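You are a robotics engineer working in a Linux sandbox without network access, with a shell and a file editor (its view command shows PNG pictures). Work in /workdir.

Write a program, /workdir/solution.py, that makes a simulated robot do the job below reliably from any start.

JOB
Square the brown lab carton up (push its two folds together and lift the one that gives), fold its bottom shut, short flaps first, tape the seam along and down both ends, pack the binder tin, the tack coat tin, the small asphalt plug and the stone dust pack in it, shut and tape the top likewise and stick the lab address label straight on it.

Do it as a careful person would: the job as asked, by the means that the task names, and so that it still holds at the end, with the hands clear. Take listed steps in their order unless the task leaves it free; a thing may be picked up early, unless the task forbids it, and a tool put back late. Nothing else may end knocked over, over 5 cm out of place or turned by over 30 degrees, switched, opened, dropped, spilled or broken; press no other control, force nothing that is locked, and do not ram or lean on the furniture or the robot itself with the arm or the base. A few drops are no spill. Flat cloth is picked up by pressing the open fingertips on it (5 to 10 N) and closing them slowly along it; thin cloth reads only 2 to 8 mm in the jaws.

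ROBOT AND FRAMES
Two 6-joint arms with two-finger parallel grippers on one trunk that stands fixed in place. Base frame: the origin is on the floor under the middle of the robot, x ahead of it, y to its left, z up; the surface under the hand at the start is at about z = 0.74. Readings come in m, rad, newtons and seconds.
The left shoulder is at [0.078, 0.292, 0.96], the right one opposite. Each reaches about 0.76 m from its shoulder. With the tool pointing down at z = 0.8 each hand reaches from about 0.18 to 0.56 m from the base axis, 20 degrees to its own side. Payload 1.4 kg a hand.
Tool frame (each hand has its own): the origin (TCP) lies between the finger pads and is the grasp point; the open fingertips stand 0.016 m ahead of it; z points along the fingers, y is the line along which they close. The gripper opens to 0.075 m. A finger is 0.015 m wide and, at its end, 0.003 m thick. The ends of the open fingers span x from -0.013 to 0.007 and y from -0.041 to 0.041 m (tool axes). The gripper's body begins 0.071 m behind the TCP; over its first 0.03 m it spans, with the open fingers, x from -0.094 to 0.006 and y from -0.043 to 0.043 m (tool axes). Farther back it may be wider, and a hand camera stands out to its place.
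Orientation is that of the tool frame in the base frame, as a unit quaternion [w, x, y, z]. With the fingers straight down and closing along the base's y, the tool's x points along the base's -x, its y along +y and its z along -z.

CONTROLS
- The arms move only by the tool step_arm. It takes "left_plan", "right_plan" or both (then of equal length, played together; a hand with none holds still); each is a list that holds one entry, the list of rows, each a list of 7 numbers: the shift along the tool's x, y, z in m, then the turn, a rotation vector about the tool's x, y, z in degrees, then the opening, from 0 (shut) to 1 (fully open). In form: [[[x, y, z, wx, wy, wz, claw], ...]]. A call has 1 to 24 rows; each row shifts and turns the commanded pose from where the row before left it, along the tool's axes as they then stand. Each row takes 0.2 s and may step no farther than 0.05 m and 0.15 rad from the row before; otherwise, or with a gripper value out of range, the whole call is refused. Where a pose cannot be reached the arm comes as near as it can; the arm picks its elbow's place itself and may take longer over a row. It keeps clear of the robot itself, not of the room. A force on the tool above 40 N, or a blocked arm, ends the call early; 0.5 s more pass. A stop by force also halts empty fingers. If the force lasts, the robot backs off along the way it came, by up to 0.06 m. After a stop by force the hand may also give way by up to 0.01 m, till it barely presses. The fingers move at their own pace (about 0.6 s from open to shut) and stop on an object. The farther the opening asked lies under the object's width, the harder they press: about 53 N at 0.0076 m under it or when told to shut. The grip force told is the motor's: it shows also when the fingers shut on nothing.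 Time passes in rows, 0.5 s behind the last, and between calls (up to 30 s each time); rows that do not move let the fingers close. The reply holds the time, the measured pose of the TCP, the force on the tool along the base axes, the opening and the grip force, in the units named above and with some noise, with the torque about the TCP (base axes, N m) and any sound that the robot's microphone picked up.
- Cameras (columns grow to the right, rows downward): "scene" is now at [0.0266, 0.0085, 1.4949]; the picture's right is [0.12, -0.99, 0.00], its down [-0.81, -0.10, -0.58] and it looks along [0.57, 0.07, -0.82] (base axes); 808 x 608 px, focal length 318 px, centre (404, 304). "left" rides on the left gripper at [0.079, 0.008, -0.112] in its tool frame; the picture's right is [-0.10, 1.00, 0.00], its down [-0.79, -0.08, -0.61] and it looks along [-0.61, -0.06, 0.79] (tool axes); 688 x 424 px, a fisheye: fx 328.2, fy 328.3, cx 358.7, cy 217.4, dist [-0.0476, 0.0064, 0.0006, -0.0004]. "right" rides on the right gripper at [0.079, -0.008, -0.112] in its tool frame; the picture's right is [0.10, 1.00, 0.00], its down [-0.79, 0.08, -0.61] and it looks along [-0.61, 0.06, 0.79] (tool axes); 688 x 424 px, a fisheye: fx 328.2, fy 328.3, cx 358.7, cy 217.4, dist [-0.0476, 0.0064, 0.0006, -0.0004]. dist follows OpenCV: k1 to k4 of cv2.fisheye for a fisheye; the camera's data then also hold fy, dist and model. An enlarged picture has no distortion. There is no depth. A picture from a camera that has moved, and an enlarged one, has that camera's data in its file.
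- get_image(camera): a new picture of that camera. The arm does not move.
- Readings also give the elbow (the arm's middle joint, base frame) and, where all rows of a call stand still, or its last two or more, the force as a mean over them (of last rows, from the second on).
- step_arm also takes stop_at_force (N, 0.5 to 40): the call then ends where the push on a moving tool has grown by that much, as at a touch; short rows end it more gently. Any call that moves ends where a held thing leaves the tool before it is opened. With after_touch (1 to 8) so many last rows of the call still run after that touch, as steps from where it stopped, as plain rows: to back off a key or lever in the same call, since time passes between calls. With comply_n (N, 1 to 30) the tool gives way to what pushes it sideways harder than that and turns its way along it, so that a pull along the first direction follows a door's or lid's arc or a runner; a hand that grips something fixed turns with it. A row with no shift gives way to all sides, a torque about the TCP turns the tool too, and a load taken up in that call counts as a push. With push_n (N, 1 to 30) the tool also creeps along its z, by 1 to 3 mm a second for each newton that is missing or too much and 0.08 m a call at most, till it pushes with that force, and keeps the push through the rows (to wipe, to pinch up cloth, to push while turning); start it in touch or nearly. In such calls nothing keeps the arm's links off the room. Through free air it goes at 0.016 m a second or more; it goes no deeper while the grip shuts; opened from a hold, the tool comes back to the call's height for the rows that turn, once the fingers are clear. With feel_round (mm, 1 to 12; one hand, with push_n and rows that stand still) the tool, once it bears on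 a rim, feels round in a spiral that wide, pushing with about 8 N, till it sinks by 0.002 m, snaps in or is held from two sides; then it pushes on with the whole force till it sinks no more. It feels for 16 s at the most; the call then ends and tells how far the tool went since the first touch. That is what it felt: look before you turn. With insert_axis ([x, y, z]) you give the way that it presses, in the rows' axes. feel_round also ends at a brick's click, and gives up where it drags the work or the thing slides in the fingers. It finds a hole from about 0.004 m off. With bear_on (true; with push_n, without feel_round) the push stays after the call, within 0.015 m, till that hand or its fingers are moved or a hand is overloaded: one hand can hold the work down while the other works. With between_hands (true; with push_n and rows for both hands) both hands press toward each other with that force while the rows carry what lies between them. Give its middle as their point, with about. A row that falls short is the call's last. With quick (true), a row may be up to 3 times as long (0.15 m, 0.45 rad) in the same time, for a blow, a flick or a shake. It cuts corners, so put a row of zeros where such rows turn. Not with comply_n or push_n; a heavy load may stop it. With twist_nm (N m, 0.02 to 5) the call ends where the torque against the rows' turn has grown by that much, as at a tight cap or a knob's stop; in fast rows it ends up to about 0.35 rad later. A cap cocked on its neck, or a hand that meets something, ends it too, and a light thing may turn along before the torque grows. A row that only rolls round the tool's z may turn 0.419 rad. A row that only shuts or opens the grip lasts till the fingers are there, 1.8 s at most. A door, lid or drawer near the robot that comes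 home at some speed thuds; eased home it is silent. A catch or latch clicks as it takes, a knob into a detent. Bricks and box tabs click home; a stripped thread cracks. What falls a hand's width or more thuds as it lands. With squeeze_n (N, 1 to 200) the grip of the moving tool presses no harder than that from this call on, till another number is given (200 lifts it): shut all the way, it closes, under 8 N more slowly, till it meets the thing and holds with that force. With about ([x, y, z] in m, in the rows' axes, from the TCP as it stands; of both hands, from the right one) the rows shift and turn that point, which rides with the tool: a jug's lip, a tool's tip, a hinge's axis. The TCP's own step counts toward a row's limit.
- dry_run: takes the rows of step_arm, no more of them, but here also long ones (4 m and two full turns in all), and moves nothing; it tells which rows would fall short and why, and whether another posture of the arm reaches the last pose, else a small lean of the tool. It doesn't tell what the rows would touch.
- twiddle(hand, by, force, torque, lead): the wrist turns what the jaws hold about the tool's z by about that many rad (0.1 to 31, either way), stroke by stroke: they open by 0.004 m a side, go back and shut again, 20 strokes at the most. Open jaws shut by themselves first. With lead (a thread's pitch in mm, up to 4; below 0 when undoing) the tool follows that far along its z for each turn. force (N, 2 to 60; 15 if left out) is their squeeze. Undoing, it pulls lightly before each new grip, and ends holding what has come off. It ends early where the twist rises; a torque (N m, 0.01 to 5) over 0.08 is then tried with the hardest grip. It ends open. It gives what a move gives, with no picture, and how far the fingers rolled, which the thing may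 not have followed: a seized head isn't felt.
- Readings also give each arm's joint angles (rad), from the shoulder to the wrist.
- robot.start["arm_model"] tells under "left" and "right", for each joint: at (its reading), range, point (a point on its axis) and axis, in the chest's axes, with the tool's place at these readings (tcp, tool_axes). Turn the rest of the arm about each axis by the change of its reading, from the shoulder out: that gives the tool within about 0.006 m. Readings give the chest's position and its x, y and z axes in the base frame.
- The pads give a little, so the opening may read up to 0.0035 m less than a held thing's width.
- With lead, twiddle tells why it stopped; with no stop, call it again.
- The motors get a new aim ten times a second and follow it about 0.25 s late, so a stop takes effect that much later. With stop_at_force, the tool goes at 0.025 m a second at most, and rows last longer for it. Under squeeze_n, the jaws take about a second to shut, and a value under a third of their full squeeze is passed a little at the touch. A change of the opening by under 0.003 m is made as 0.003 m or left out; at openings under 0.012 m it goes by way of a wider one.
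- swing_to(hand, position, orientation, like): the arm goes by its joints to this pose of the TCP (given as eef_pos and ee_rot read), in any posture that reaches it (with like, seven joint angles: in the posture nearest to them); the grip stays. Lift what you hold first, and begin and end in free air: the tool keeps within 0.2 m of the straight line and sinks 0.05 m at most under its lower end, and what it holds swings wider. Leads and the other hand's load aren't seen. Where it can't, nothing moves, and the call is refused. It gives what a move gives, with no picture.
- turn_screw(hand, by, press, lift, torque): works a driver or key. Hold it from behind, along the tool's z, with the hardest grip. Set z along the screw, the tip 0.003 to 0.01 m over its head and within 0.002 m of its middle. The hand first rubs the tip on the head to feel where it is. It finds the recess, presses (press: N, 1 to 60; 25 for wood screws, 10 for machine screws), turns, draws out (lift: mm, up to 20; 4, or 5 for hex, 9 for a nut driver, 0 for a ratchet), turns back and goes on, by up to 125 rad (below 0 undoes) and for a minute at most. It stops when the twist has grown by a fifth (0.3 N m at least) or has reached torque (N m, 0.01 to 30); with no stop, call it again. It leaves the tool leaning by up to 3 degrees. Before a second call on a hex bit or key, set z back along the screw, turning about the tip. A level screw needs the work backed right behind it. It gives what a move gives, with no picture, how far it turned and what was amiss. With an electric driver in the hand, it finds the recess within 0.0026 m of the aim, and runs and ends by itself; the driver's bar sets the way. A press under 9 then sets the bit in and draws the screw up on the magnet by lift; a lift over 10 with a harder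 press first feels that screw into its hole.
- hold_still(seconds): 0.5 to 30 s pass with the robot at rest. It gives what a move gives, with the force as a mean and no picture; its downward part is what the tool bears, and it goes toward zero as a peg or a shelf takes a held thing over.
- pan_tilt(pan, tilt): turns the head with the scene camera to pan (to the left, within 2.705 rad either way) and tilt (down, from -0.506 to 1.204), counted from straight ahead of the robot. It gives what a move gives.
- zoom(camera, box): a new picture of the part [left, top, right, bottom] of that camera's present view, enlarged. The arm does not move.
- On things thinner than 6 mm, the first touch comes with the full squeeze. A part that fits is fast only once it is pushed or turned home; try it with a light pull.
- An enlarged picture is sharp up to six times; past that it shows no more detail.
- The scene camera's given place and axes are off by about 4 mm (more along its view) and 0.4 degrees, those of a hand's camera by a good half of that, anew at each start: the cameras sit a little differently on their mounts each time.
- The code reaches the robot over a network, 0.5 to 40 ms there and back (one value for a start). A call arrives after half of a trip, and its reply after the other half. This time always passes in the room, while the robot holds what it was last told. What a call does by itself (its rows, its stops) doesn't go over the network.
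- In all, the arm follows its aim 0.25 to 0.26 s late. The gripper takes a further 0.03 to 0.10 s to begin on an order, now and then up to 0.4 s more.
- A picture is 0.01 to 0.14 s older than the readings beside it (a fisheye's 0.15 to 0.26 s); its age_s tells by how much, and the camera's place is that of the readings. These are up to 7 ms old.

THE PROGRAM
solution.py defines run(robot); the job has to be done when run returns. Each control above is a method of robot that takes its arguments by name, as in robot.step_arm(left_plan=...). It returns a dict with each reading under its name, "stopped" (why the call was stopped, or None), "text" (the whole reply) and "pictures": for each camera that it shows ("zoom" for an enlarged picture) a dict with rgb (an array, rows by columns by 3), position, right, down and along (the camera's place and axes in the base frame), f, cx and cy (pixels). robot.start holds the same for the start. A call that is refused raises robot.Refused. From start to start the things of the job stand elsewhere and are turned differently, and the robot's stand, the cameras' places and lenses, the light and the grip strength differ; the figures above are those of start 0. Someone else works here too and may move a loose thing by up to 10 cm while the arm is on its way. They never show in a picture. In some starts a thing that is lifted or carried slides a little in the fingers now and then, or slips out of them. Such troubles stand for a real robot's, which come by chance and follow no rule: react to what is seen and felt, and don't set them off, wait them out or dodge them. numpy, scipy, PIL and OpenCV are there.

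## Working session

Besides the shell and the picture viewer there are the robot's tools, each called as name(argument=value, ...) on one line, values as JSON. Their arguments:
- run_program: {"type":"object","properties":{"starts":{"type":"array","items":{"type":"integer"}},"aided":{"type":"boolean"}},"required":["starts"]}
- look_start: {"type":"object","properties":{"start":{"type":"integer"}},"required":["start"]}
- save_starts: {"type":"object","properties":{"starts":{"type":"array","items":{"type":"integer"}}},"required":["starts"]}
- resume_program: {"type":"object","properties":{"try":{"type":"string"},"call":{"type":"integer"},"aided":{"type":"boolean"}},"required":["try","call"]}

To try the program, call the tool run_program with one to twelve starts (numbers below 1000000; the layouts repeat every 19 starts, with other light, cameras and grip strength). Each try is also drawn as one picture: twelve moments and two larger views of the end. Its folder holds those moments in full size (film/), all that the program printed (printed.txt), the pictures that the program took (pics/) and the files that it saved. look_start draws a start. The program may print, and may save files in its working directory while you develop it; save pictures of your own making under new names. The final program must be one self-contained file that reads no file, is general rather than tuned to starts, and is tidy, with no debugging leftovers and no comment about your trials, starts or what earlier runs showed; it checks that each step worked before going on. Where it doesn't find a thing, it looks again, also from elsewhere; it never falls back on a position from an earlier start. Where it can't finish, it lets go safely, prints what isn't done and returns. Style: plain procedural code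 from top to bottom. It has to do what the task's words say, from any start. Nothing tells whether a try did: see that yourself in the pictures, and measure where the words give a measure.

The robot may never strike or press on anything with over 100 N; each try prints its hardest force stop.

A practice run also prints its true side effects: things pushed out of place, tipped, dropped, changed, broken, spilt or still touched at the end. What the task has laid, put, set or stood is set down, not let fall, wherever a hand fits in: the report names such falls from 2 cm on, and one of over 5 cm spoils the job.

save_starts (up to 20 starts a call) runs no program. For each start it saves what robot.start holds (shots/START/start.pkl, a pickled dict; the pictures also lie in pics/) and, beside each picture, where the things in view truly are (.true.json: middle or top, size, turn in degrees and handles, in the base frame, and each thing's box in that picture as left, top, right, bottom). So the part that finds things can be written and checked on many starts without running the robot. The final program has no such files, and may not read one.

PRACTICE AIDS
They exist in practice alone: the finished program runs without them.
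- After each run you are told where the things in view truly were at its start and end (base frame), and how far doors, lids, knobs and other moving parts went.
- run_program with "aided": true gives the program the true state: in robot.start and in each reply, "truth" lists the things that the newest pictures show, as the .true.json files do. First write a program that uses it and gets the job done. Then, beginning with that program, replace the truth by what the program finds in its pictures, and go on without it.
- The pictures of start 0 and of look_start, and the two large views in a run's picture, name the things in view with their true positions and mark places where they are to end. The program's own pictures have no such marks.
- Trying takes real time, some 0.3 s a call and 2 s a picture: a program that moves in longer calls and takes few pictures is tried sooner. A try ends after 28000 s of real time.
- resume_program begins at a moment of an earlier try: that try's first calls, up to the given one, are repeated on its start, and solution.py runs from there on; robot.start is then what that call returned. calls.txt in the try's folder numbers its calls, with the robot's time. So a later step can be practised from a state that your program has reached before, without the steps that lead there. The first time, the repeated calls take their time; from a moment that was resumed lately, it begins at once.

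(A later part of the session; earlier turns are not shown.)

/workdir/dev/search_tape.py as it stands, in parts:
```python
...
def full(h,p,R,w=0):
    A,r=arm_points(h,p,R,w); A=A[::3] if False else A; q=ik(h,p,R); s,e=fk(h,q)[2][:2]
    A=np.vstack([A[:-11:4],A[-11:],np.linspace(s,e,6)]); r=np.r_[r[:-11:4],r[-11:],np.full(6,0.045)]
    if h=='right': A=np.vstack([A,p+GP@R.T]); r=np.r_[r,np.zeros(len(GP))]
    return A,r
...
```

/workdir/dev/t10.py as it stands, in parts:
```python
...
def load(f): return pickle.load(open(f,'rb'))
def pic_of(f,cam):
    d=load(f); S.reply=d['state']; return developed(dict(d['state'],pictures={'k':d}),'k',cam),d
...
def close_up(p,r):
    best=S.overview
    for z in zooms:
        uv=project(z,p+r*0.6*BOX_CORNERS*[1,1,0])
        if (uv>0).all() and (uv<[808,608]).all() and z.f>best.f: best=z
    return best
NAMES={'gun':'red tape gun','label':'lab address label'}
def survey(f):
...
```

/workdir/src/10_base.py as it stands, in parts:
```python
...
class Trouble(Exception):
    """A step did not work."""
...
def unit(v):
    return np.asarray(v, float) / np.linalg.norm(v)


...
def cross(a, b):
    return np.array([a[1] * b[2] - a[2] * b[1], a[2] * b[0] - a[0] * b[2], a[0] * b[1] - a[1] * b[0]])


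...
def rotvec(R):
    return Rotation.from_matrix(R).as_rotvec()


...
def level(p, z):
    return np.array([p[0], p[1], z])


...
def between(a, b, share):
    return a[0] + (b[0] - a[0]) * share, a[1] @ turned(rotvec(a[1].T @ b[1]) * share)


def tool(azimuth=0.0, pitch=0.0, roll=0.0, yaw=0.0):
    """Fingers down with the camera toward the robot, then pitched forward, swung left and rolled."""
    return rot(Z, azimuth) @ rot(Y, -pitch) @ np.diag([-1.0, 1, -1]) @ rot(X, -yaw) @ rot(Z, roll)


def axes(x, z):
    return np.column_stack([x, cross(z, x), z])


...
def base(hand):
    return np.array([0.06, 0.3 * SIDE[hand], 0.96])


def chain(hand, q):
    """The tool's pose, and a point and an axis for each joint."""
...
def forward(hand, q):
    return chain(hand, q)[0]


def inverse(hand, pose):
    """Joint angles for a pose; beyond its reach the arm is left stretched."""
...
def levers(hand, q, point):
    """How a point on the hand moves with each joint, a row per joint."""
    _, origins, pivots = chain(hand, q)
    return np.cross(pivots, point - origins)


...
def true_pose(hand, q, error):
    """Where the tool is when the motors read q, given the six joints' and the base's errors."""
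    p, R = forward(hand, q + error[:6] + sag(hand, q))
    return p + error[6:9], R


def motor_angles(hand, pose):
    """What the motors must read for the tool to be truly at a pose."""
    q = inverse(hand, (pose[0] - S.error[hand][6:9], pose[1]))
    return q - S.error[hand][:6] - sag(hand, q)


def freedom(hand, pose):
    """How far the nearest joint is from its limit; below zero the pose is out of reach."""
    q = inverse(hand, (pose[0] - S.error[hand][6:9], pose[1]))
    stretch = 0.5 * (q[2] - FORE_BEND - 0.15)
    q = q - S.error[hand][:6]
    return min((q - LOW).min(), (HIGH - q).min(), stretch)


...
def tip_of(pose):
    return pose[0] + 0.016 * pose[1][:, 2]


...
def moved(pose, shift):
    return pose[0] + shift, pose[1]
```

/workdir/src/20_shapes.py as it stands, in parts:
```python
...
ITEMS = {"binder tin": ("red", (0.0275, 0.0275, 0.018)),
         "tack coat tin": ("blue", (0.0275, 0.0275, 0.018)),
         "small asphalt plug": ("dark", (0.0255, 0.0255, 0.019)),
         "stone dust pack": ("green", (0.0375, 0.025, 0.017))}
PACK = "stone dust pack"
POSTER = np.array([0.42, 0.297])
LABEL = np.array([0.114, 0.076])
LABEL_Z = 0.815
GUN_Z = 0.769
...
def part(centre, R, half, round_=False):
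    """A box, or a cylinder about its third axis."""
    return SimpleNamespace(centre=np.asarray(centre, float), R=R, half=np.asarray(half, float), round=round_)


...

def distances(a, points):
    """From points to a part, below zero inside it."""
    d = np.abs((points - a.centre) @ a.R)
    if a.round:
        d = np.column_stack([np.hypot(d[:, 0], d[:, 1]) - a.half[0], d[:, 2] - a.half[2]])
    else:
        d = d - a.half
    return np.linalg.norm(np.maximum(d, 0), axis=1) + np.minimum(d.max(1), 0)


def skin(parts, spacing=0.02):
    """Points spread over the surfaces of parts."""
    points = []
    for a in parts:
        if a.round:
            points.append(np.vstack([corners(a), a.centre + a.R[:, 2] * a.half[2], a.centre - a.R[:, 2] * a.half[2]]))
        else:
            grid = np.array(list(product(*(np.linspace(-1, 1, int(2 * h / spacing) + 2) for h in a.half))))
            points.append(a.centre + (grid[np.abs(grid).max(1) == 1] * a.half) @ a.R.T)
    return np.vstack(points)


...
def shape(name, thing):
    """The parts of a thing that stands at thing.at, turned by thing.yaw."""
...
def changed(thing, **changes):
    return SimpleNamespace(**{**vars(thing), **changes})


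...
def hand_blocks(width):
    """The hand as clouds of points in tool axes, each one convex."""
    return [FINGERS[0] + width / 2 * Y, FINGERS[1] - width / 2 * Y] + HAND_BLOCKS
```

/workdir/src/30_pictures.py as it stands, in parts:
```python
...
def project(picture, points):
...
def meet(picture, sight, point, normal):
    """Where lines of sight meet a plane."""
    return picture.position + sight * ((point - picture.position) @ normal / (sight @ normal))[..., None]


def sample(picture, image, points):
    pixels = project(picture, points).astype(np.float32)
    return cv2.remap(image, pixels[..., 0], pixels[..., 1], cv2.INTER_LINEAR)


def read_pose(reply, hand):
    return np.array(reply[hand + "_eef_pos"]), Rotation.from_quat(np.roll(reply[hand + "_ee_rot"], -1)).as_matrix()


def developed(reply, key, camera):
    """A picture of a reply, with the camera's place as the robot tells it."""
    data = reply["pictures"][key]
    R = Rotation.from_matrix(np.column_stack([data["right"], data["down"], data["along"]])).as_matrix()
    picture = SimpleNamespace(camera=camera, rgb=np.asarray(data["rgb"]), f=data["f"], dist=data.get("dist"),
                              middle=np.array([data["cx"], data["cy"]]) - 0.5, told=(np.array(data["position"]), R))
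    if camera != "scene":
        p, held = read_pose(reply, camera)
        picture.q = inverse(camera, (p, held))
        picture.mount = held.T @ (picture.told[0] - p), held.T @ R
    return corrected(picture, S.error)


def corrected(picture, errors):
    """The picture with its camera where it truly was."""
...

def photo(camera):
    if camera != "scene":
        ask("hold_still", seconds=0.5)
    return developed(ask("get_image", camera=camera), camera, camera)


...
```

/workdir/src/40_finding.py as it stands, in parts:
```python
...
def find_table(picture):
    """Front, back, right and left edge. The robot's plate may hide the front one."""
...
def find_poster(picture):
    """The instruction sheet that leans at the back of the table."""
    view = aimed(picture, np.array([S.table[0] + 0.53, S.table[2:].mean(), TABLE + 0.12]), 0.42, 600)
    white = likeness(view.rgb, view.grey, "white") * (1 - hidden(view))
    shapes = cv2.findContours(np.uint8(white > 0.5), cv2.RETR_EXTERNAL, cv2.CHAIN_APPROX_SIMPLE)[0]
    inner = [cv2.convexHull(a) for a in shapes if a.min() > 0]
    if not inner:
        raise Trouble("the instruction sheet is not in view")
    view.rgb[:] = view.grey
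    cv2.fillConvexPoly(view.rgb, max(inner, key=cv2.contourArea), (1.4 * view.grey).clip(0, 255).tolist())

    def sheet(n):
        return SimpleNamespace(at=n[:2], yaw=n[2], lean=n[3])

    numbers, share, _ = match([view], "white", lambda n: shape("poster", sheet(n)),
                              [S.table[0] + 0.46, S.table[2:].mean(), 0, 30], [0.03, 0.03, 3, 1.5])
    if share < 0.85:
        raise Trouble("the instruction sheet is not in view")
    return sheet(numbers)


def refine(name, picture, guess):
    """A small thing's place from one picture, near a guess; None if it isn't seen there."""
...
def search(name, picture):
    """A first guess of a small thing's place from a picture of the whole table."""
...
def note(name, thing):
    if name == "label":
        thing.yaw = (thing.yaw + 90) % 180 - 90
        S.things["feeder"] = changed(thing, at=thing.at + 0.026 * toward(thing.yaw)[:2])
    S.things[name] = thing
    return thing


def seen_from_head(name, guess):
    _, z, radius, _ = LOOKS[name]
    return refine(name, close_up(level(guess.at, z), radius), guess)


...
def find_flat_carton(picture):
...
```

View /tmp/s.png

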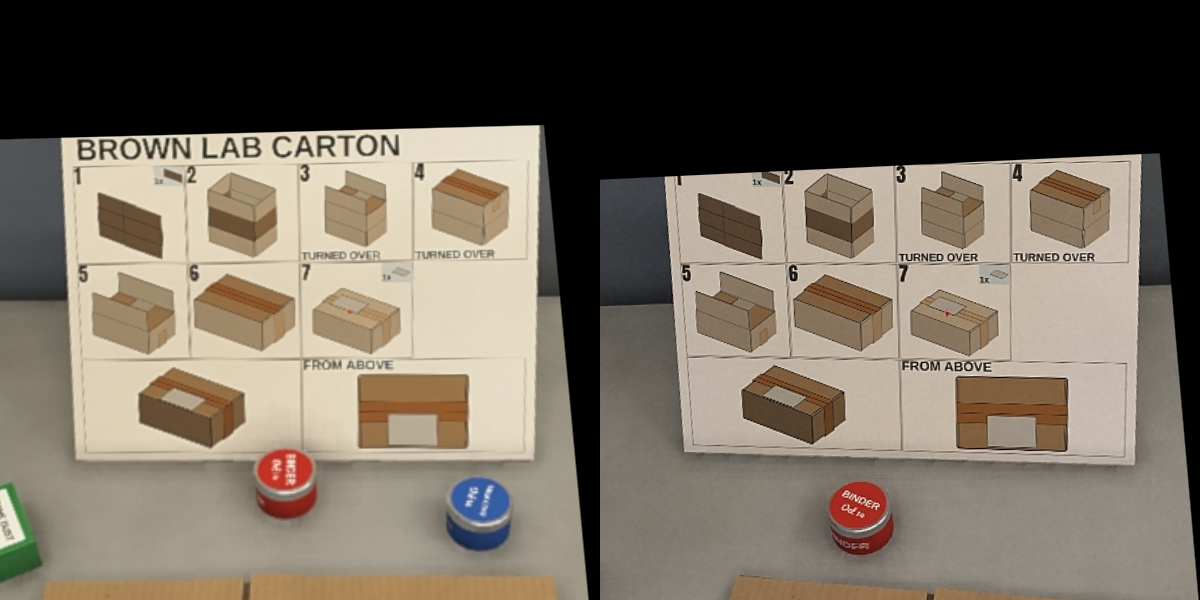

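```bash
cd /workdir; cat > src/50_calibrate.py <<'E'
# ---------------------------------------------------------------- calibration

# how far off the scene camera, an arm with its camera, and the sheet's first fit may be
SCENE_SPREAD = np.array([0.005] * 3 + [0.007] * 3)
ARM_SPREAD = np.array([0.015, 0.015, 0.015, 0.06, 0.03, 0.06, 0.015, 0.008, 0.005] + [0.002] * 3 + [0.004] * 3)
SHEET_SPREAD = np.array([0.03, 0.03, 3.0, 0.3])
PRINT_STEP = 0.001


def brightness(picture):
    return picture.rgb.astype(np.float32).mean(-1)


def sheet_edges(picture, sheet):
    """Lines of sight, in the camera's axes, to the sheet's edges; each with the edge's axis and side."""
    light, offsets = brightness(picture), np.arange(-40, 41) * 0.0005
    sights, sides = [], []
    for axis, sense in product((1, 2), (-1, 1)):
        out, along = sense * sheet.R[:, axis], sheet.half[3 - axis] * sheet.R[:, 3 - axis]
        rim = sheet.centre + sheet.half[axis] * out + np.linspace(-0.9, 0.9, 12)[:, None] * along
        for point, profile in zip(rim, sample(picture, light, rim[:, None] + offsets[:, None] * out)):
            step = np.convolve(profile, np.r_[-np.ones(8), 0, np.ones(8)], "valid")
            k = step.argmax()
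            if 0 < k < len(step) - 1 and profile.min() > 0:
                a, b, c = step[k - 1:k + 2]
                edge = point + (offsets[k + 8] + 0.0005 * (a - c) / (2 * (a + c - 2 * b) - 1e-9)) * out
                sights.append(picture.R.T @ (edge - picture.position))
                sides.append((axis, sense))
    return np.array(sights), np.array(sides)


def print_marks(picture, sheet, margin):
    """Features of the print, found in a square view of the sheet: their places on it and their looks."""
    across, up = (np.arange(-h - margin, h + margin, PRINT_STEP) for h in sheet.half[1:])
    flat = sample(picture, brightness(picture), sheet.centre + up[:, None, None] * sheet.R[:, 2] + across[:, None] * sheet.R[:, 1])
    keys, looks = cv2.SIFT_create(contrastThreshold=0.02).detectAndCompute(np.uint8(cv2.GaussianBlur(flat, (0, 0), 0.8)), None)
    return np.reshape([key.pt for key in keys], (-1, 2)) * PRINT_STEP + [across[0], up[0]], looks


def sightings(picture, sheet, known):
    """Which known features a hand's picture shows, and at which pixels."""
    places, looks = print_marks(picture, sheet, 0.06)
    pairs = [] if len(places) < 2 else [(a.queryIdx, a.trainIdx) for a, b in cv2.BFMatcher().knnMatch(known[1], looks, k=2)
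                                        if a.distance < 0.8 * b.distance]
    if len(pairs) >= 20:
        pairs = np.array(pairs)
        fitting = cv2.findHomography(known[0][pairs[:, 0]], places[pairs[:, 1]], cv2.RANSAC, 0.0015)[1]
        pairs = pairs[fitting.ravel() > 0]
    if len(pairs) < 20:
        return None
    return pairs[:, 0], project(picture, sheet.centre + places[pairs[:, 1]] @ sheet.R[:, 1:].T)


def solve_errors(reference, pictures):
    """The errors of the scene camera and of both arms that make all pictures agree on the instruction
    sheet, and the sheet's place. Also gives the cameras of the pictures that then fit."""
    spread = np.r_[SCENE_SPREAD, ARM_SPREAD, ARM_SPREAD, SHEET_SPREAD]
    poster = S.things["poster"]
    sheet = shape("poster", poster)[0]
    edges, sides = sheet_edges(reference, sheet)
    known = print_marks(reference, sheet, -0.003)
    sights = (sheet.centre + known[0] @ sheet.R[:, 1:].T - reference.position) @ reference.R
    seen = [(picture, *found) for picture in pictures if (found := sightings(picture, sheet, known))]

    def unpack(numbers):
        n = numbers * spread
        return ({"scene": n[:6], "left": n[6:21], "right": n[21:36]},
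                changed(poster, at=poster.at + n[36:38], yaw=poster.yaw + n[38], lean=POSTER_LEAN + n[39]))

    def misses(numbers):
        errors, fitted = unpack(numbers)
        head, plane = corrected(reference, errors), shape("poster", fitted)[0]
        points, rim = (meet(head, ways @ head.R.T, plane.centre, plane.R[:, 0]) for ways in (sights, edges))
        beyond = ((rim - plane.centre) @ plane.R)[np.arange(len(rim)), sides[:, 0]] * sides[:, 1] - plane.half[sides[:, 0]]
        return beyond, [project(corrected(picture, errors), points[found]) - pixels for picture, found, pixels in seen]

    def residuals(numbers, slack):
        beyond, images = misses(numbers)
        beyond = beyond / (0.0005 * slack)
        return np.concatenate([numbers, beyond / (1 + beyond ** 2) ** 0.4,
                               *(miss.ravel() * 3 / (slack * len(miss) ** 0.5) for miss in images)])

    numbers = np.zeros(len(spread))
    for slack in (8, 1):
        numbers = least_squares(residuals, numbers, args=(slack,), max_nfev=15).x
    return (*unpack(numbers), [picture.camera for (picture, _, _), miss in zip(seen, misses(numbers)[1])
                               if np.median(np.hypot(*miss.T)) < 4])
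E
python3 - <<'E'
import re
p='/workdir/src/20_shapes.py'; s=open(p).read()
s=s.replace("POSTER = np.array([0.42, 0.297])\n","POSTER = np.array([0.42, 0.297])\nPOSTER_LEAN = 30.0\n"); open(p,'w').write(s)
p='/workdir/src/40_finding.py'; s=open(p).read()
s=s.replace("yaw=n[2], lean=n[3])","yaw=n[2], lean=POSTER_LEAN)").replace("S.table[2:].mean(), 0, 30], [0.03, 0.03, 3, 1.5])","S.table[2:].mean(), 0], [0.03, 0.03, 3])"); open(p,'w').write(s)
E
cat > dev/t12.py <<'E'
exec(open('/workdir/dev/t10.py').read().split("if __name__")[0])
for s in(9,2,15):
    survey(f'/workdir/runs/071_start{s}/s0.pkl'); t0=time.time()
    pics=[pic_of(f,f.split('/')[-1][:-6])[0] for f in sorted(glob.glob(f'/workdir/runs/071_start{s}/[lr]*[0-9].pkl'))]
    ref=S.overview; sh=shape('poster',S.things['poster'])[0]
    z=close_up(sh.centre,0.2); print(z.f,ref.f)
    errors,poster,good=solve_errors(z,pics); print(poster,good.count('left'),good.count('right'),time.time()-t0)
    print(errors['scene']*1000,*[(np.degrees(errors[h][:6]).round(2),(errors[h][6:]*1000).round(1)) for h in SIDE],sep='\n')
    S.error=errors; T={t['name']:t for t in load(f'/workdir/runs/071_start{s}/s0.pkl')['truth']}
    zooms[:]=[corrected(z,errors) for z in zooms]; S.overview=corrected(S.overview,errors)
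    for n in('binder tin','tack coat tin','label'):
        th=seen_from_head(n,S.things[n]); tr=np.array(T[NAMES.get(n,n)]['centre'][:2]); print(n,'head',((th.at-tr)*1000).round(1),end=' ')
        for h in SIDE:
            E=[]
            for f in sorted(glob.glob(f'/workdir/runs/071_start{s}/{h}*[0-9].pkl')):
                pic=pic_of(f,h)[0]; d=unit(level(th.at,0.76)-pic.position)
                if d@pic.R[:,2]<0.75 or d[2]>-0.5: continue
                r=refine(n,pic,th)
                if r is not None: E.append((r.at-tr)*1000)
            if E: print(h,len(E),np.median(E,0).round(1),np.median(np.abs(E-np.median(E,0)),0).round(1),end=' ')
        print()
E
python3 dev/t12.py
```

```text
/workdir/runs/071_start9/s0.pkl [ 0.268  0.968 -0.642  0.758] namespace(at=array([0.7355, 0.0487]), yaw=np.float64(-1.05), lean=30.0)
  gun MISSING namespace(at=array([ 0.4618, -0.2677]), yaw=np.float64(8.0))  carton [-3.8  1.8] -0.8  label [0.4 2.9] -0.5  binder [-3.7 -0.7]   coat [-5.  -0.1]   asphalt [-10.6   1.7]   dust [-0.4  1.1] -0.8  0.8s
612.0 312.0
namespace(at=array([0.7239, 0.0438]), yaw=np.float64(-0.2667634764343121), lean=np.float64(30.304626213660544)) 25 21 7.684868097305298
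[-0.2713 -0.6053 -2.1179 -8.5114  4.365   1.9163]
(array([-0.77, -0.19,  0.29,  0.02,  0.07, -2.34]), array([-1.5,  4.1,  3.5, -1.4,  3.1,  0.9,  2.5, -4.2, -1.7]))
(array([ 0.09, -1.09, -0.61,  4.33, -1.42,  0.9 ]), array([  6.8,  -2.2, -11.2,  -0.9,  -0.3,  -1.3,  -3.4,  -0.3,   0.3]))Traceback (most recent call last):
  File "/workdir/dev/t12.py", line 12, in <module>
    th=seen_from_head(n,S.things[n]); tr=np.array(T[NAMES.get(n,n)]['centre'][:2]); print(n,'head',((th.at-tr)*1000).round(1),end=' ')
                                                                                                     ^^^^^
AttributeError: 'NoneType' object has no attribute 'at'
```

```bash
cd /workdir; for r in 039 040 041 042 043; do echo "== $r"; cut -c1-170 runs/${r}_*/printed.txt | head -16; done; cat dev/e18.py
```

```text
== 039
[9] grip t=10.2 rt=23 | r p=[ 0.3939 -0.3015  0.7725] e=[0.5 0.2 0.6] er=[ 0.2 -0.2  0.2] F=[1.8, -0.2, 1.4] w=0.0217 
[11] lift t=13.2 rt=31 | r p=[ 0.3814 -0.3026  0.8107] e=[-12.   -0.9 -11.2] er=[-0.1  2.9 -0. ] F=[0.5, -0.4, -5.1] w=0.0217 
[-0.07, 0.31, -0.04] 55.3
{'centre': [0.454, -0.274, 0.802], 'yaw': 9.0, 'tilt': 3}
{'centre': [0.466, -0.437, 0.769], 'yaw': 10.0, 'tilt': 0}
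[22] press t=27.0 rt=63 | l p=[0.4605 0.1742 0.7673] e=[ 1.  -0.8  8.3] er=[-0.5 -0.3  0.1] F=[-9.1, 2.6, 5.1] w=0.0 | r p=[ 0.4605 -0.0742  0.7684] e=[1.  0.8 9.4] er=[ 
[23] drag t=29.5 rt=70 | l p=[0.4316 0.075  0.7682] e=[3.6 5.  9.2] er=[ 0.7 -0.8 -0.1] F=[-6.5, 5.1, 3.8] w=0.0 | r p=[ 0.4348 -0.1711  0.768 ] e=[6.8 8.9 9. ] er=[ 1.8 
[-0.025 -0.09   0.   ] [-0.03 -0.1   0.  ] -90.0
{'feeder': 0.014, 'label': 0.03, 'gun': 0.548, 'items': 0.062} {'feeder': 0.582, 'label': 0.604, 'gun': 0.016, 'items': 0.158}
touch [-0.0162 -0.0012  0.0049] [0.0216 0.0016 0.0037]
[-0.3  0.5  0.4] [0.5 0.1 1.2] [0.0021 0.0004 0.0014] [-0.0049  0.      0.0062] 0.4513
[-0.4  0.4  0.5] [0.6 0.3 1.4] [0.0066 0.0018 0.0012] [-0.0113 -0.0008  0.006 ] 0.4404
[-0.4  0.5  0.5] [0.5 0.3 1.3] [0.0108 0.0022 0.0009] [-0.0173 -0.0002  0.007 ] 0.4302
[-0.6  0.6  0.8] [0.6 0.1 1.4] [ 0.0147  0.0011 -0.0001] [-0.0232  0.0002  0.0066] 0.4204
[-0.4  0.6  0.6] [0.2 0.1 1.1] [0.0171 0.0012 0.0001] [-0.026   0.0005  0.0067] 0.4152
[ 0.3  0.6 -0. ] [-0.7  0.1  0.9] [0.0176 0.0012 0.0002] [-0.0269  0.0006  0.0057] 0.414
== 040
20 [9.9 0.3 0.7] [-9.7 -0.   1.4] [-2.1, 9.7, 0.5] [-0.6, -11.5, -0.2] [ 0.0027 -0.0007 -0.0003] [ 0.0011 -0.0028 -0.0077] 16.0 [0.434, -0.116, 0.794] 
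30 [9.8 0.3 1.4] [-10.4   0.1  -0.7] [0.3, 10.4, 0.0] [-0.4, -11.1, 2.1] [ 0.003  -0.0007  0.    ] [ 0.0012 -0.0017 -0.0048] 27.4 [0.434, -0.104, 0.824] 
45 [11.5  0.7  1.4] [-9.4 -0.1 -2.8] [6.5, 10.2, -3.0] [6.4, -9.2, 4.3] [-0.0013  0.0001  0.0011] [-0.0046 -0.0005  0.0002] 44.9 [0.434, -0.088, 0.866] 
60 [9.6 0.5 1.7] [-6.3 -0.5 -3.6] [3.4, 9.6, -2.4] [0.1, -6.7, 6.4] [-0.0019  0.0008  0.0012] [-0.0081 -0.0009  0.0036] 61.7 [0.435, -0.066, 0.896] 
75 [4.  0.2 2.6] [-3.1 -0.2 -4.3] [0.5, 4.4, -0.3] [-3.2, -1.8, 4.1] [ 0.0123 -0.0025  0.0114] [-0.0232 -0.0029  0.0103] 89.3 [0.433, -0.028, 0.922] 
90 [ 0.7 -0.8  2.1] [-0.6 -0.5 -2.3] [1.8, 2.3, -0.6] [-2.9, -1.1, 1.8] [ 0.0163 -0.003   0.0177] [-0.0247 -0.0039  0.0031] 107.4 [0.433, 0.01, 0.922] 
100 [ 0.4 -0.8  2.5] [-0.2 -0.3 -1.6] [0.8, 1.5, -1.7] [-5.0, -2.2, 2.0] [ 0.0163 -0.0031  0.0177] [-0.0233 -0.0046 -0.0014] 117.0 [0.433, 0.037, 0.913] 
110 [ 0.6 -0.1  1.8] [ 0.1 -0.4 -1.1] [-2.5, -0.1, -0.2] [-2.7, -0.6, 0.9] [ 0.0173 -0.0036  0.0202] [-0.0202 -0.0062 -0.0056] 127.5 [0.433, 0.062, 0.902] 
110 [-0.8  0.1  1.2] [ 1.3 -0.2  0.1] [-4.3, -0.7, 0.1] [7.5, 2.1, -0.1] [ 0.014  -0.0033  0.0132] [-0.0167 -0.0046 -0.0052] 125.6 [0.432, 0.062, 0.898] 
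110 [-1.5  0.1  1.4] [ 1.7 -0.   1.1] [-8.9, -2.5, 3.0] [-0.7, 0.9, -0.2] [ 0.0099 -0.0055  0.0046] [-0.0136 -0.0042 -0.0056] 122.5 [0.431, 0.061, 0.894] 
110 [-1.7 -0.1  0.7] [1.9 0.2 1.1] [-3.3, -1.3, 3.9] [0.6, 0.4, -0.7] [ 0.0055 -0.0039  0.0003] [-0.0079 -0.0042 -0.0047] 120.0 [0.431, 0.056, 0.893] 
110 [-2.6  0.4 -0.7] [ 1.3 -0.1  1.4] [-0.3, -1.5, 1.9] [4.5, 1.5, 0.0] [ 0.0051 -0.0039 -0.0002] [-0.0017 -0.0026 -0.0034] 117.8 [0.431, 0.051, 0.896] 
100 [-2.7  0.4 -0.7] [ 0.9 -0.1  1.7] [-0.1, -0.2, 1.9] [2.3, 1.1, 0.0] [ 0.0052 -0.0038 -0.0001] [-0.0006 -0.001  -0.0045] 107.5 [0.431, 0.022, 0.908] 
90 [-2.9  0.2 -0.6] [ 0.7 -0.1  1.9] [-0.2, -1.4, 2.2] [7.7, 0.6, -1.2] [ 0.0052 -0.0039 -0.0001] [ 0.0001 -0.0005 -0.0051] 97.2 [0.431, -0.007, 0.914] 
80 [-2.9  0.2 -0.6] [ 0.6 -0.2  1.9] [1.0, -0.3, 1.7] [7.0, 0.9, 1.7] [ 0.0051 -0.0039 -0.0001] [-0.0003 -0.0005 -0.0045] 87.2 [0.431, -0.037, 0.915] 
 rw=67 lw=67 bw=113 lbf=0 rbf=-0 fbf=0 bbf=0 ltf=0 rtf=0 ftf=1 btf=0 in=[0.386, -0.029, 0.828] -90.0
== 041
(132.7, [0.386, -0.035, 0.837])
(129.3, [0.386, -0.031, 0.828])
130 (135.0, [0.388, -0.028, 0.828]) [-0.8 -0.1 -2.2] [-4.7, -2.8, 2.7]
140 (135.0, [0.391, -0.012, 0.828]) [-3.6 -0.3 -8.2] [-3.9, -3.4, 7.6]
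150 (135.0, [0.395, 0.006, 0.828]) [ -6.7   0.7 -14.4] [-2.9, -5.7, 14.1]
140 (134.5, [0.395, 0.006, 0.828]) [-0.2 -0.2 -3. ] [-0.4, -0.1, 2.1]
125 (126.0, [0.394, 0.006, 0.828]) [1.4 0.1 1.7] [-5.4, -0.5, -0.6]
110 (126.0, [0.394, 0.006, 0.828]) [ 1.  -0.2  1.9] [4.4, 1.3, 0.4]
100 (126.0, [0.394, 0.006, 0.828]) [ 1.  -0.3  2.2] [3.1, 0.5, -0.5]
90 (126.0, [0.394, 0.006, 0.829]) [ 0.7 -0.   1.6] [10.7, 2.7, 0.3]
80 (126.0, [0.394, 0.006, 0.828]) [ 0.6 -0.1  2. ] [8.7, 1.1, 0.6]
(125.9, [0.394, 0.006, 0.828])
(125.8, [0.394, 0.006, 0.828])
(125.7, [0.394, 0.006, 0.828])
(125.7, [0.394, 0.006, 0.828])
== 042
[0.4328 0.2212 0.8859] [ 0.4351 -0.1962  0.9332]
Traceback (most recent call last):
  File "solution.py", line 7, in run
    move2({'left':[(ST['cmd']['left'][0]+[0,0.04,0.1],None)],'right':[(ST['cmd']['right'][0]+[0,-0.12,0.03],None)]},step=0.04); print(ang())
    ~~~~~^^^^^^^^^^^^^^^^^^^^^^^^^^^^^^^^^^^^^^^^^^^^^^^^^^^^^^^^^^^^^^^^^^^^^^^^^^^^^^^^^^^^^^^^^^^^^^^^^^^^^^^^^^^^^^^^^^^^^
  File "/workdir/dev/lib.py", line 80, in move2
    return play(paths,**kw)
  File "/workdir/dev/lib.py", line 62, in play
    raise RuntimeError([l for l in r['text'].split('\n') if 'out of reach' in l])
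RuntimeError: ['left hand out of reach, approached as far as the arm can: row 2 (row 2: joint 4 at its end (1 is at the shoulder); short by 0.029 m and 0.017 rad)']
== 043
(115.8, 125.7)
(117.0, 98.9)
(119.6, 89.7)
(124.2, 89.7)
(139.8, 89.7)
['front bottom flap', 'back top flap', 'front top flap'] (array([0.4395, 0.0075, 0.829 ]), array([ 0.0434, -0.9991,  0.    ]), array([ 0.9992,  0.04  , -0.    ]))  rw=90 
0 [-0.0058  0.1285 -0.0029] [ 0.0046 -0.1286  0.    ] [0.3352 0.7414 0.5221] [-0.1074  0.0931 -0.4356]
4 [-0.008   0.126  -0.0028] [ 0.0034 -0.1263  0.0002] [-0.1535 -2.0622  0.5384] [-0.3002  2.8123 -0.4958]
8 [-0.0093  0.1246 -0.0027] [ 0.0026 -0.1252  0.0004] [ 0.024  -5.5233  0.3599] [-0.6723  6.2983 -0.5935]
12 [-0.0104  0.1234 -0.0022] [ 0.0019 -0.1241  0.0005] [ 0.0068 -9.0726 -0.0079] [-1.1917  9.6632 -0.6519]
['front bottom flap'] (array([0.4385, 0.0085, 0.829 ]), array([ 0.0513, -0.9987,  0.    ]), array([ 0.9988,  0.0499, -0.    ]))  rw=90 lw=90 bw=90 lbf=-0 rbf=0 fbf=0 bbf=
['front bottom flap'] (array([0.434, 0.008, 0.852]), array([ 0.0629, -0.998 ,  0.0079]), array([ 0.9982,  0.0599, -0.01  ]))  rw=89 lw=89 bw=91 lbf=-0 rbf=0 fbf=0 bbf=0 l
['front bottom flap'] (array([0.407 , 0.0075, 0.8945]), array([ 0.071 , -0.9974,  0.0118]), array([ 0.9976,  0.0698, -0.    ]))  rw=89 lw=89 bw=91 lbf=-0 rbf=0 fbf=0 bbf=
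['front bottom flap'] (array([0.3675, 0.0035, 0.9055]), array([ 0.0905, -0.9958,  0.0118]), array([ 0.03  , -0.01  , -0.9995]))  rw=88 lw=88 bw=92 lbf=-0 rbf=0 fbf=0 bbf=
['front bottom flap'] (array([0.368 , 0.0035, 0.8795]), array([ 0.0866, -0.9962,  0.0118]), array([ 0.03  , -0.01  , -0.9995]))  rw=88 lw=88 bw=92 lbf=-0 rbf=0 fbf=0 bbf=
[28] down t=159.4 rt=83 | l p=[0.4027 0.1456 0.8843] e=[ -3.3  17.  -10.2] er=[ 3.5  0.5 -0.6] F=[-0.3, 9.1, 2.7] w=0.0751 | r p=[ 0.4186 -0.1348  0.8795] e=[  2.6 -24.1 
from lib import *
def run(robot):
    begin(robot)
    ang=lambda: (snap(None),ST['r']['time'],ST['truth']['brown lab carton left wall']['now'])[1:]
    print(tip('left'),tip('right'))
    move2({'left':[(ST['cmd']['left'][0]+[0,0.04,0.1],None)],'right':[(ST['cmd']['right'][0]+[0,-0.12,0.03],None)]},step=0.04); print(ang())
    for k in(0.5,1,2,4,8,15,30): call('hold_still',seconds=k); print(ang())
```

```bash
cd /workdir; sed -i "s|        th=seen_from_head(n,S.things\[n\]);|        pic_of(f'/workdir/runs/071_start{s}/s0.pkl','scene'); th=seen_from_head(n,S.things[n]);|" dev/t12.py; python3 dev/t12.py 2>&1 | grep -v "^  gun"
```

```text
/workdir/runs/071_start9/s0.pkl [ 0.268  0.968 -0.642  0.758] namespace(at=array([0.7355, 0.0487]), yaw=np.float64(-1.05), lean=30.0)
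612.0 312.0
namespace(at=array([0.7239, 0.0438]), yaw=np.float64(-0.2667634764343121), lean=np.float64(30.304626213660544)) 25 21 7.8768839836120605
[-0.2713 -0.6053 -2.1179 -8.5114  4.365   1.9163]
(array([-0.77, -0.19,  0.29,  0.02,  0.07, -2.34]), array([-1.5,  4.1,  3.5, -1.4,  3.1,  0.9,  2.5, -4.2, -1.7]))
(array([ 0.09, -1.09, -0.61,  4.33, -1.42,  0.9 ]), array([  6.8,  -2.2, -11.2,  -0.9,  -0.3,  -1.3,  -3.4,  -0.3,   0.3]))
binder tin head [-11.6  -6.7] left 9 [-12.8  -3. ] [1.2 1.4] right 8 [-9.8 -8.6] [0.6 0.7] 
tack coat tin head [-11.8  -5. ] left 6 [-13.9  -1.6] [0.9 1.7] right 6 [-9.7 -6.5] [0.9 0.4] 
label head [-7.9 -6.8] left 4 [-4.4 -2.3] [0.7 1.1] right 3 [-9.8 -6.8] [1.8 1.4] 
/workdir/runs/071_start2/s0.pkl [ 0.127  0.827 -0.603  0.797] namespace(at=array([0.5897, 0.0988]), yaw=np.float64(0.7800000000000002), lean=30.0)
701.3 357.6
namespace(at=array([0.603 , 0.1271]), yaw=np.float64(-29.766123520082488), lean=np.float64(32.68037052953299)) 0 0 11.748887062072754
[  -4.2537   45.5201 -486.7849 -331.5989 -758.71    -27.8236]
(array([ 7.56, 16.08, -1.47, -4.12, -2.28,  6.79]), array([ -26.2,  -94.6,  251. ,   77.3,   50. ,  -17. ,   14.7, -111.3,  -26.8]))
(array([-0.36,  8.84, -4.69, 11.47, -3.4 ,  1.67]), array([ 61.1, -24. , 226.7,  43.2,  22.8, -43.4,   5. , -67.1, -11.4]))
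Traceback (most recent call last):
  File "/workdir/dev/t12.py", line 12, in <module>
    pic_of(f'/workdir/runs/071_start{s}/s0.pkl','scene'); th=seen_from_head(n,S.things[n]); tr=np.array(T[NAMES.get(n,n)]['centre'][:2]); print(n,'head',((th.at-tr)*1000).round(1),end=' ')
                                                                                                                                                           ^^^^^
AttributeError: 'NoneType' object has no attribute 'at'
```

```bash
cd /workdir; cat > src/24_room.py <<'E'
# ---------------------------------------------------------------- room for the arms

BODY = [part((-0.055, 0, 0.43), np.eye(3), (0.2, 0.45, 0.43)), part((0, 0, 0.8), np.eye(3), (0.055, 0.055, 0.8), True),
        *(part(level(base(hand), 0.8), np.eye(3), (0.06, 0.06, 0.16), True) for hand in SIDE)]
HAND_CLOUDS = {}


def obstacles(ignore=(), **supposed):
    """All solid parts, stacked for gaps(); things can be left out, or supposed to be elsewhere."""
    held = [load.name for load in S.held.values() if load]
    things = {**{name: thing for name, thing in S.things.items() if name not in held}, **supposed}
    parts = BODY + [a for name, thing in things.items() if name not in ignore for a in shape(name, thing)]
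    if "table" not in ignore:
        parts = parts + [part((0.7, 0, TABLE - 0.3), np.eye(3), (0.6, 1.0, 0.3))]
    return stacked(parts)


def arm_cloud(hand, pose, opening=None):
    """Balls that cover the hand, its load and the forearm: centres and radii. Also the joints' places."""
    opening = round(S.claw[hand] if opening is None else opening, 3)
    if opening not in HAND_CLOUDS:
        HAND_CLOUDS[opening] = np.vstack(hand_blocks(opening))
    points = HAND_CLOUDS[opening]
    if S.held[hand]:
        points = np.vstack([points, S.held[hand].skin])
    joints = chain(hand, inverse(hand, pose))[1]
    links = np.vstack([np.linspace(joints[2], joints[3], 8), np.linspace(joints[3], joints[4], 3)[1:]])
    return np.vstack([pose[0] + points @ pose[1].T, links]), np.r_[np.zeros(len(points)), np.full(10, 0.036)], joints


def room(hand, pose, world, opening=None):
    """How far the arm stays from the obstacles and from itself; below zero also out of its reach."""
    free = 0.4 * freedom(hand, pose)
    if free < 0:
        return free
    points, radii, joints = arm_cloud(hand, pose, opening)
    bone = unit(joints[2] - joints[1])
    near = points[:-10] - joints[1]
    own = np.linalg.norm(near - np.clip(near @ bone, 0, UPPER)[:, None] * bone, axis=1).min() - 0.035
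    return min(free, own, (gaps(world, points) - radii).min())


def between_arms(poses, openings=None):
    (a, ra, _), (b, rb, _) = (arm_cloud(hand, poses[hand], openings and openings[hand]) for hand in SIDE)
    reach, nearest = cKDTree(b).query(a)
    back, origin = cKDTree(a).query(b[-10:])
    return min((reach - ra - rb[nearest]).min(), (back - ra[origin] - rb[-10:]).min()) - 0.02


def roomiest(options, measure, enough=0.012):
    """The first option whose measures are all large enough, or else the one whose least is largest."""
    best, most = None, -np.inf
    for option in options:
        least = np.inf
        for value in measure(option):
            least = min(least, value)
            if least <= most:
                break
        if least >= enough:
            return option, least
        if least > most:
            best, most = option, least
    return best, most


def rows_between(a, b, step, turn):
    angle = np.arccos(np.clip((np.trace(a[1].T @ b[1]) - 1) / 2, -1, 1))
    return max(1, int(np.ceil(max(np.linalg.norm(b[0] - a[0]) / step, angle / turn) - 1e-6)))


def joint_path(hand, a, b):
    start, end = inverse(hand, a), inverse(hand, b)
    probe = [forward(hand, start + (end - start) * s) for s in np.linspace(0, 1, 5)]
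    count = 4 * max(rows_between(*pair, 0.004, 0.013) for pair in zip(probe, probe[1:])) // 10 + 1
    return [forward(hand, start + (end - start) * (k + 1) / count) for k in range(count - 1)] + [b]


def route(hand, start, goal, other=None):
    """A path that keeps clear of everything, and of the other arm if its pose is given; else None."""
    world = obstacles()

    def clearance(pose):
        free = room(hand, pose, world)
        return free if other is None or free < 0 else min(free, between_arms({hand: pose, OTHER[hand]: other}))

    ends = [(end[0], clearance(end) - 0.004) for end in (start, goal)]

    def leg(a, b):
        path = joint_path(hand, a, b)
        for pose in path[len(path) // 2::-4] + path[len(path) // 2::4] + path:
            if clearance(pose) < min(0.02, *(free + 0.2 * np.linalg.norm(pose[0] - p) for p, free in ends)):
                return None
        return path

    def exits(end):
        shifts = (0.06 * Z, -0.07 * end[1][:, 2], 0.14 * Z, 0.08 * (Z + SIDE[hand] * Y), 0.1 * SIDE[hand] * Y)
        return [end] + [moved(end, shift) for shift in shifts if leg(end, moved(end, shift))]

    if direct := leg(start, goal):
        return direct
    outs, ins = exits(start), exits(goal)
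    for a, b in sorted(product(range(len(outs)), range(len(ins))), key=sum)[1:]:
        if middle := leg(outs[a], ins[b]):
            return (joint_path(hand, start, outs[a]) if a else []) + middle + (joint_path(hand, ins[b], goal) if b else [])
    chance, centre = np.random.default_rng(0), (inverse(hand, start) + inverse(hand, goal)) / 2
    for k in range(400):
        via = forward(hand, np.clip(centre + chance.normal(size=6) * (0.25 + k / 400), LOW + 0.15, HIGH - 0.15))
        if clearance(via) > 0.03:
            first = next((joint_path(hand, start, a) + path for a in outs if (path := leg(a, via))), None)
            last = first and next((path + joint_path(hand, b, goal) for b in ins if (path := leg(via, b))), None)
            if last:
                return first + last
    return None


E
cat > src/26_motion.py <<'E'
# ---------------------------------------------------------------- driving the arms

PARK = {hand: (np.array([0.2, 0.52 * side, 1.05]), tool(55 * side, 10)) for hand, side in SIDE.items()}


def ask(control, **arguments):
    reply = getattr(S.robot, control)(**arguments)
    if "left_eef_pos" in reply:
        S.reply = reply
    S.heard += " ".join(line for line in reply["text"].split("\n") if line.startswith("heard"))
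    return reply


def wait(seconds):
    for _ in range(int(np.ceil(seconds / 30))):
        ask("hold_still", seconds=seconds / np.ceil(seconds / 30))


def read_pose(reply, hand):
    return np.array(reply[hand + "_eef_pos"]), Rotation.from_quat(np.roll(reply[hand + "_ee_rot"], -1)).as_matrix()


def burden(hand, q):
    """The torques that the load in a hand puts on the joints."""
    if not S.held[hand]:
        return np.zeros(6)
    p, R = forward(hand, q)
    return -S.held[hand].weight * levers(hand, q, p + R @ S.held[hand].centre)[:, 2]


def pose(hand):
    """Where the tool truly is."""
    q = inverse(hand, read_pose(S.reply, hand))
    return true_pose(hand, q + burden(hand, q) * GIVE, S.error[hand])


def tip(hand):
    return tip_of(pose(hand))


def width(hand):
    return S.reply[hand + "_grip_width"]


def command(hand, aim):
    q = motor_angles(hand, aim)
    return forward(hand, np.clip(q - burden(hand, q) * (1 / STIFFNESS + GIVE), LOW + 0.01, HIGH - 0.01))


def take_stock():
    """After a stop the robot holds the pose that it has got to."""
    for hand in SIDE:
        S.sent[hand], S.aim[hand] = read_pose(S.reply, hand), pose(hand)
        S.unsure.add(hand)


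def play(paths, **options):
    """Send a pose per row for each hand. Only a stop that the options ask for is no trouble."""
    rows = {hand: [] for hand in paths}
    for k in range(max(map(len, paths.values()))):
        aims = {hand: path[min(k, len(path) - 1)] for hand, path in paths.items()}
        goals = {hand: command(hand, aim) for hand, aim in aims.items()}
        count = max(rows_between(S.sent[hand], goal, 0.049, 0.148) for hand, goal in goals.items())
        for hand, goal in goals.items():
            (p, R), whole = S.sent[hand], S.sent[hand]
            for q, Q in (between(whole, goal, (i + 1) / count) for i in range(count)):
                rows[hand].append([*(R.T @ (q - p)).tolist(), *np.degrees(rotvec(R.T @ Q)).tolist(), S.claw[hand] / OPEN])
                p, R = q, Q
            S.sent[hand], S.aim[hand] = goal, aims[hand]
    for k in range(0, max(map(len, rows.values())), 24):
        reply = ask("step_arm", **{hand + "_plan": [plan[k:k + 24]] for hand, plan in rows.items()}, **options)
        short = [line for line in reply["text"].split("\n") if "out of reach" in line or "would meet" in line]
        if reply["stopped"] or short:
            take_stock()
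            if "stop_at_force" in options and not short:
                return True
            raise Trouble(f"the move was stopped: {reply['stopped'] or short[0]}")
    return False


def move(ways, step=0.01, turn=0.08, **options):
    """Both hands in step, in straight lines through their lists of poses."""
    paths, last = {hand: [] for hand in ways}, dict(S.aim)
    for poses in zip(*ways.values()):
        count = max(rows_between(last[hand], goal, step, turn) for hand, goal in zip(ways, poses))
        for hand, goal in zip(ways, poses):
            paths[hand] += [between(last[hand], goal, (k + 1) / count) for k in range(count)]
            last[hand] = goal
    return play(paths, **options)


def shift(hand, by, step=0.01, **options):
    return move({hand: [moved(S.aim[hand], by)]}, step, **options)


def grip(hand, opening, **options):
    S.claw[hand] = opening
    play({hand: [S.aim[hand]] * 4}, **options)


def settle(goals, tolerance=0.0012):
    """Nudge the aims until the soft arms have truly got to these poses."""
    for _ in range(4):
        misses = {hand: (goal[0] - pose(hand)[0], goal[1] @ pose(hand)[1].T) for hand, goal in goals.items()}
        nudges = {hand: [(S.aim[hand][0] + way, turn @ S.aim[hand][1])] for hand, (way, turn) in misses.items()
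                  if np.abs(way).max() > tolerance}
        if not nudges:
            return
        if max(np.linalg.norm(way) for way, _ in misses.values()) > 0.03:
            raise Trouble("a hand is held up")
        move(nudges, 0.02)


def touch_down(hand, depth):
    """Lower a hand until it bears on something; gives where the fingertips are then."""
    if not shift(hand, -depth * Z, 0.002, stop_at_force=10):
        raise Trouble("nothing was felt under the hand")
    return tip(hand)


def travel(goals, opening=None):
    """Through free air to a pose for one or both hands, together if they can't meet."""
    for hand in S.unsure & set(goals):
        if room(hand, S.aim[hand], obstacles()) > 0.015:
            p, R = S.sent[hand] = command(hand, S.aim[hand])
            ask("swing_to", hand=hand, position=p.tolist(), orientation=np.roll(Rotation.from_matrix(R).as_quat(), 1).tolist())
            S.unsure.discard(hand)
    for hand in goals:
        if opening is not None and not S.held[hand]:
            S.claw[hand] = opening
    if len(goals) == 2:
        paths = {hand: route(hand, S.aim[hand], goal) for hand, goal in goals.items()}
        if all(paths.values()):
            least = min(0.02, between_arms(S.aim) - 0.005, between_arms(goals) - 0.005)
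            if all(between_arms({hand: path[min(k, len(path) - 1)] for hand, path in paths.items()}) > least
                   for k in range(max(map(len, paths.values())))):
                return play(paths)
    for order in (list(goals), list(goals)[::-1])[:len(goals)]:
        places, paths = dict(S.aim), {}
        for hand in order:
            paths[hand], places[hand] = route(hand, places[hand], goals[hand], places[OTHER[hand]]), goals[hand]
        if all(paths.values()):
            return [play({hand: paths[hand]}) for hand in order]
    raise Trouble("no free way was found for the arm")


def park(*hands):
    away = {hand: PARK[hand] for hand in hands or SIDE if np.linalg.norm(S.aim[hand][0] - PARK[hand][0]) > 0.005}
    if away:
        travel(away)


E
python3 - <<'E'
p='/workdir/src/20_shapes.py'; s=open(p).read()
a=s.index('def distances(a, points):'); b=s.index('def skin(')
s=s[:a]+'''def stacked(parts):
    return tuple(np.array([getattr(a, field) for a in parts]) for field in ("centre", "R", "half", "round"))


def gaps(stack, points):
    """From each point to the nearest of the stacked parts, below zero inside it."""
    centres, turns, halves, round_ = stack
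    d = np.abs((points - centres[:, None]) @ turns)
    d[round_, :, 0], d[round_, :, 1] = np.hypot(d[round_, :, 0], d[round_, :, 1]), 0
    x, y, z = np.moveaxis(d - halves[:, None], -1, 0)
    deepest = np.maximum(np.maximum(x, y), z)
    return np.where(deepest < 0, deepest, np.sqrt(sum(np.maximum(a, 0) ** 2 for a in (x, y, z)))).min(0)


'''+s[b:]
open(p,'w').write(s)
p='/workdir/src/30_pictures.py'; s=open(p).read()
a=s.index('def read_pose('); b=s.index('def developed(')
s=s[:a]+s[b:]
s=s.replace('''def photo(camera):
    if camera != "scene":
        ask("hold_still", seconds=0.5)
    return developed''','''def photo(camera):
    return developed''')
open(p,'w').write(s)
E
cat >> src/50_calibrate.py <<'E'


def viewpoints(hand, target, facing, near, far):
    """Poses with plenty of room from which a hand's camera sees a point from about a direction."""
    lens, sight = np.array([0.079, 0.008 * SIDE[hand], -0.112]), unit([-0.45, -0.05 * SIDE[hand], 0.89])
    chance, world = np.random.default_rng(0), obstacles()
    for _ in range(1500):
        away = unit(facing + 0.6 * chance.normal(size=3))
        R = axes(unit(cross(away, chance.normal(size=3))), -away) @ axes(unit(cross(sight, Y)), sight).T
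        pose = target + chance.uniform(near, far) * away - R @ lens, R
        if away @ facing > 0.6 and room(hand, pose, world) > 0.045:
            yield pose


def varied(hand, poses, count):
    """Some of the poses, as unlike each other as can be, ordered for short ways."""
    angles = np.array([inverse(hand, pose) for pose in poses])
    unlike = np.linalg.norm(angles[:, None] - angles, axis=-1)
    chosen = [int(angles[:, 5].argmin())]
    while len(chosen) < count:
        chosen.append(int(unlike[chosen].min(0).argmax()))
    order = chosen[:1]
    for _ in chosen[1:]:
        order.append(min((k for k in chosen if k not in order), key=lambda k: unlike[order[-1], k], default=order[-1]))
    return [poses[k] for k in order]


def calibrate():
    """The hands truly lie some degrees off their readings. Both look at the instruction sheet from
    many postures, and the errors are fitted that bring them in line with the scene camera."""
    sheet = shape("poster", S.things["poster"])[0]
    reference, pictures, stops = close_up(sheet.centre, 0.19), [], {}
    for hand, side in SIDE.items():
        poses = [pose for pose in viewpoints(hand, sheet.centre, unit(0.5 * side * Y - sheet.R[:, 0]), 0.25, 0.45)
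                 if (arm_cloud(hand, pose)[0][:, 1] * side).min() > 0.04]
        stops[hand] = varied(hand, poses, 10)
    for left, right in zip(*stops.values()):
        travel({"left": left, "right": right})
        wait(0.5)
        pictures += [photo(hand) for hand in SIDE]
    park()
    errors, poster, fitting = solve_errors(reference, pictures)
    if min(fitting.count(hand) for hand in SIDE) < 6:
        raise Trouble("the hands' cameras did not see the instruction sheet well enough")
    S.error, S.things["poster"], S.overview = errors, poster, corrected(S.overview, errors)
    for hand in SIDE:
        S.aim[hand] = true_pose(hand, inverse(hand, S.sent[hand]), errors[hand])


E
cat >> src/40_finding.py <<'E'
def look_round():
    """Find the table and all that is on it. A thing that the head doesn't see is left for later."""
    park()
    S.overview, S.things = photo("scene"), {name: S.things[name] for name in S.things if name == "poster"}
    S.table = find_table(S.overview)
    S.things.setdefault("poster", find_poster(S.overview))
    for name in ("gun", "carton", "label", *ITEMS):
        thing = find_flat_carton(S.overview) if name == "carton" else seen_from_head(name, search(name, S.overview))
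        if thing:
            note(name, thing)


E
cat > src/90_run.py <<'E'
# ---------------------------------------------------------------- the job

def begin(robot):
    vars(S).clear()
    S.robot, S.reply, S.heard, S.things = robot, robot.start, "", {}
    S.error = {"scene": np.zeros(6), "left": np.zeros(15), "right": np.zeros(15)}
    S.grey = {camera: np.full(3, 140.0) for camera in S.error}
    S.held, S.claw, S.sent, S.aim, S.unsure = dict.fromkeys(SIDE), dict.fromkeys(SIDE, OPEN), {}, {}, set()
    take_stock()
    ask("pan_tilt", pan=0.0, tilt=1.05)


def run(robot):
    begin(robot)
    look_round()
    calibrate()
    look_round()
E
cat > dev/build.sh <<'E'
#!/bin/bash
# build.sh        -> self-contained solution.py
# build.sh dev X  -> the same with dev/harness.py appended (X = python lines to add)
cd /workdir; cat src/[0-9]*.py > solution.py
if [ "$1" = dev ]; then { echo; echo "$2"; cat dev/harness.py; } >> solution.py; fi
python3 -m py_compile solution.py && wc -l solution.py
E
chmod +x dev/build.sh
cat > dev/harness.py <<'E'
import pickle as _pickle, time as _time, os as _os
np.set_printoptions(precision=4,suppress=True,linewidth=220)
_solve=solve_errors
def solve_errors(reference,pictures):
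    _pickle.dump((reference,pictures,S.things,S.overview,S.table,_TRUTH),open('calib.pkl','wb'))
    t=_time.process_time(); r=_solve(reference,pictures); print('solved',_time.process_time()-t,r[1],len(r[2]))
    print(r[0]['scene']*1000,*[(np.degrees(r[0][h][:6]).round(2),(r[0][h][6:]*1000).round(1)) for h in SIDE],sep='\n')
    return r
_TRUTH={}; _ask=ask
def ask(control,**kw):
    r=_ask(control,**kw)
    for t in r.get('truth') or []: _TRUTH[t['name']]=t
    if control in('swing_to',): print(control,r['time'],r['text'][:200].replace('\n',' | '))
    return r
_look=look_round
def look_round():
    _look(); print('t',S.reply['time'],'cpu',_time.process_time())
    for n,th in S.things.items():
        t=_TRUTH.get({'gun':'red tape gun','label':'lab address label'}.get(n,n))
        if t: print(' ',n,((th.at-t['centre'][:2])*1000).round(1),end='')
    print()
E
dev/build.sh dev
```

```text
1100 solution.py
```

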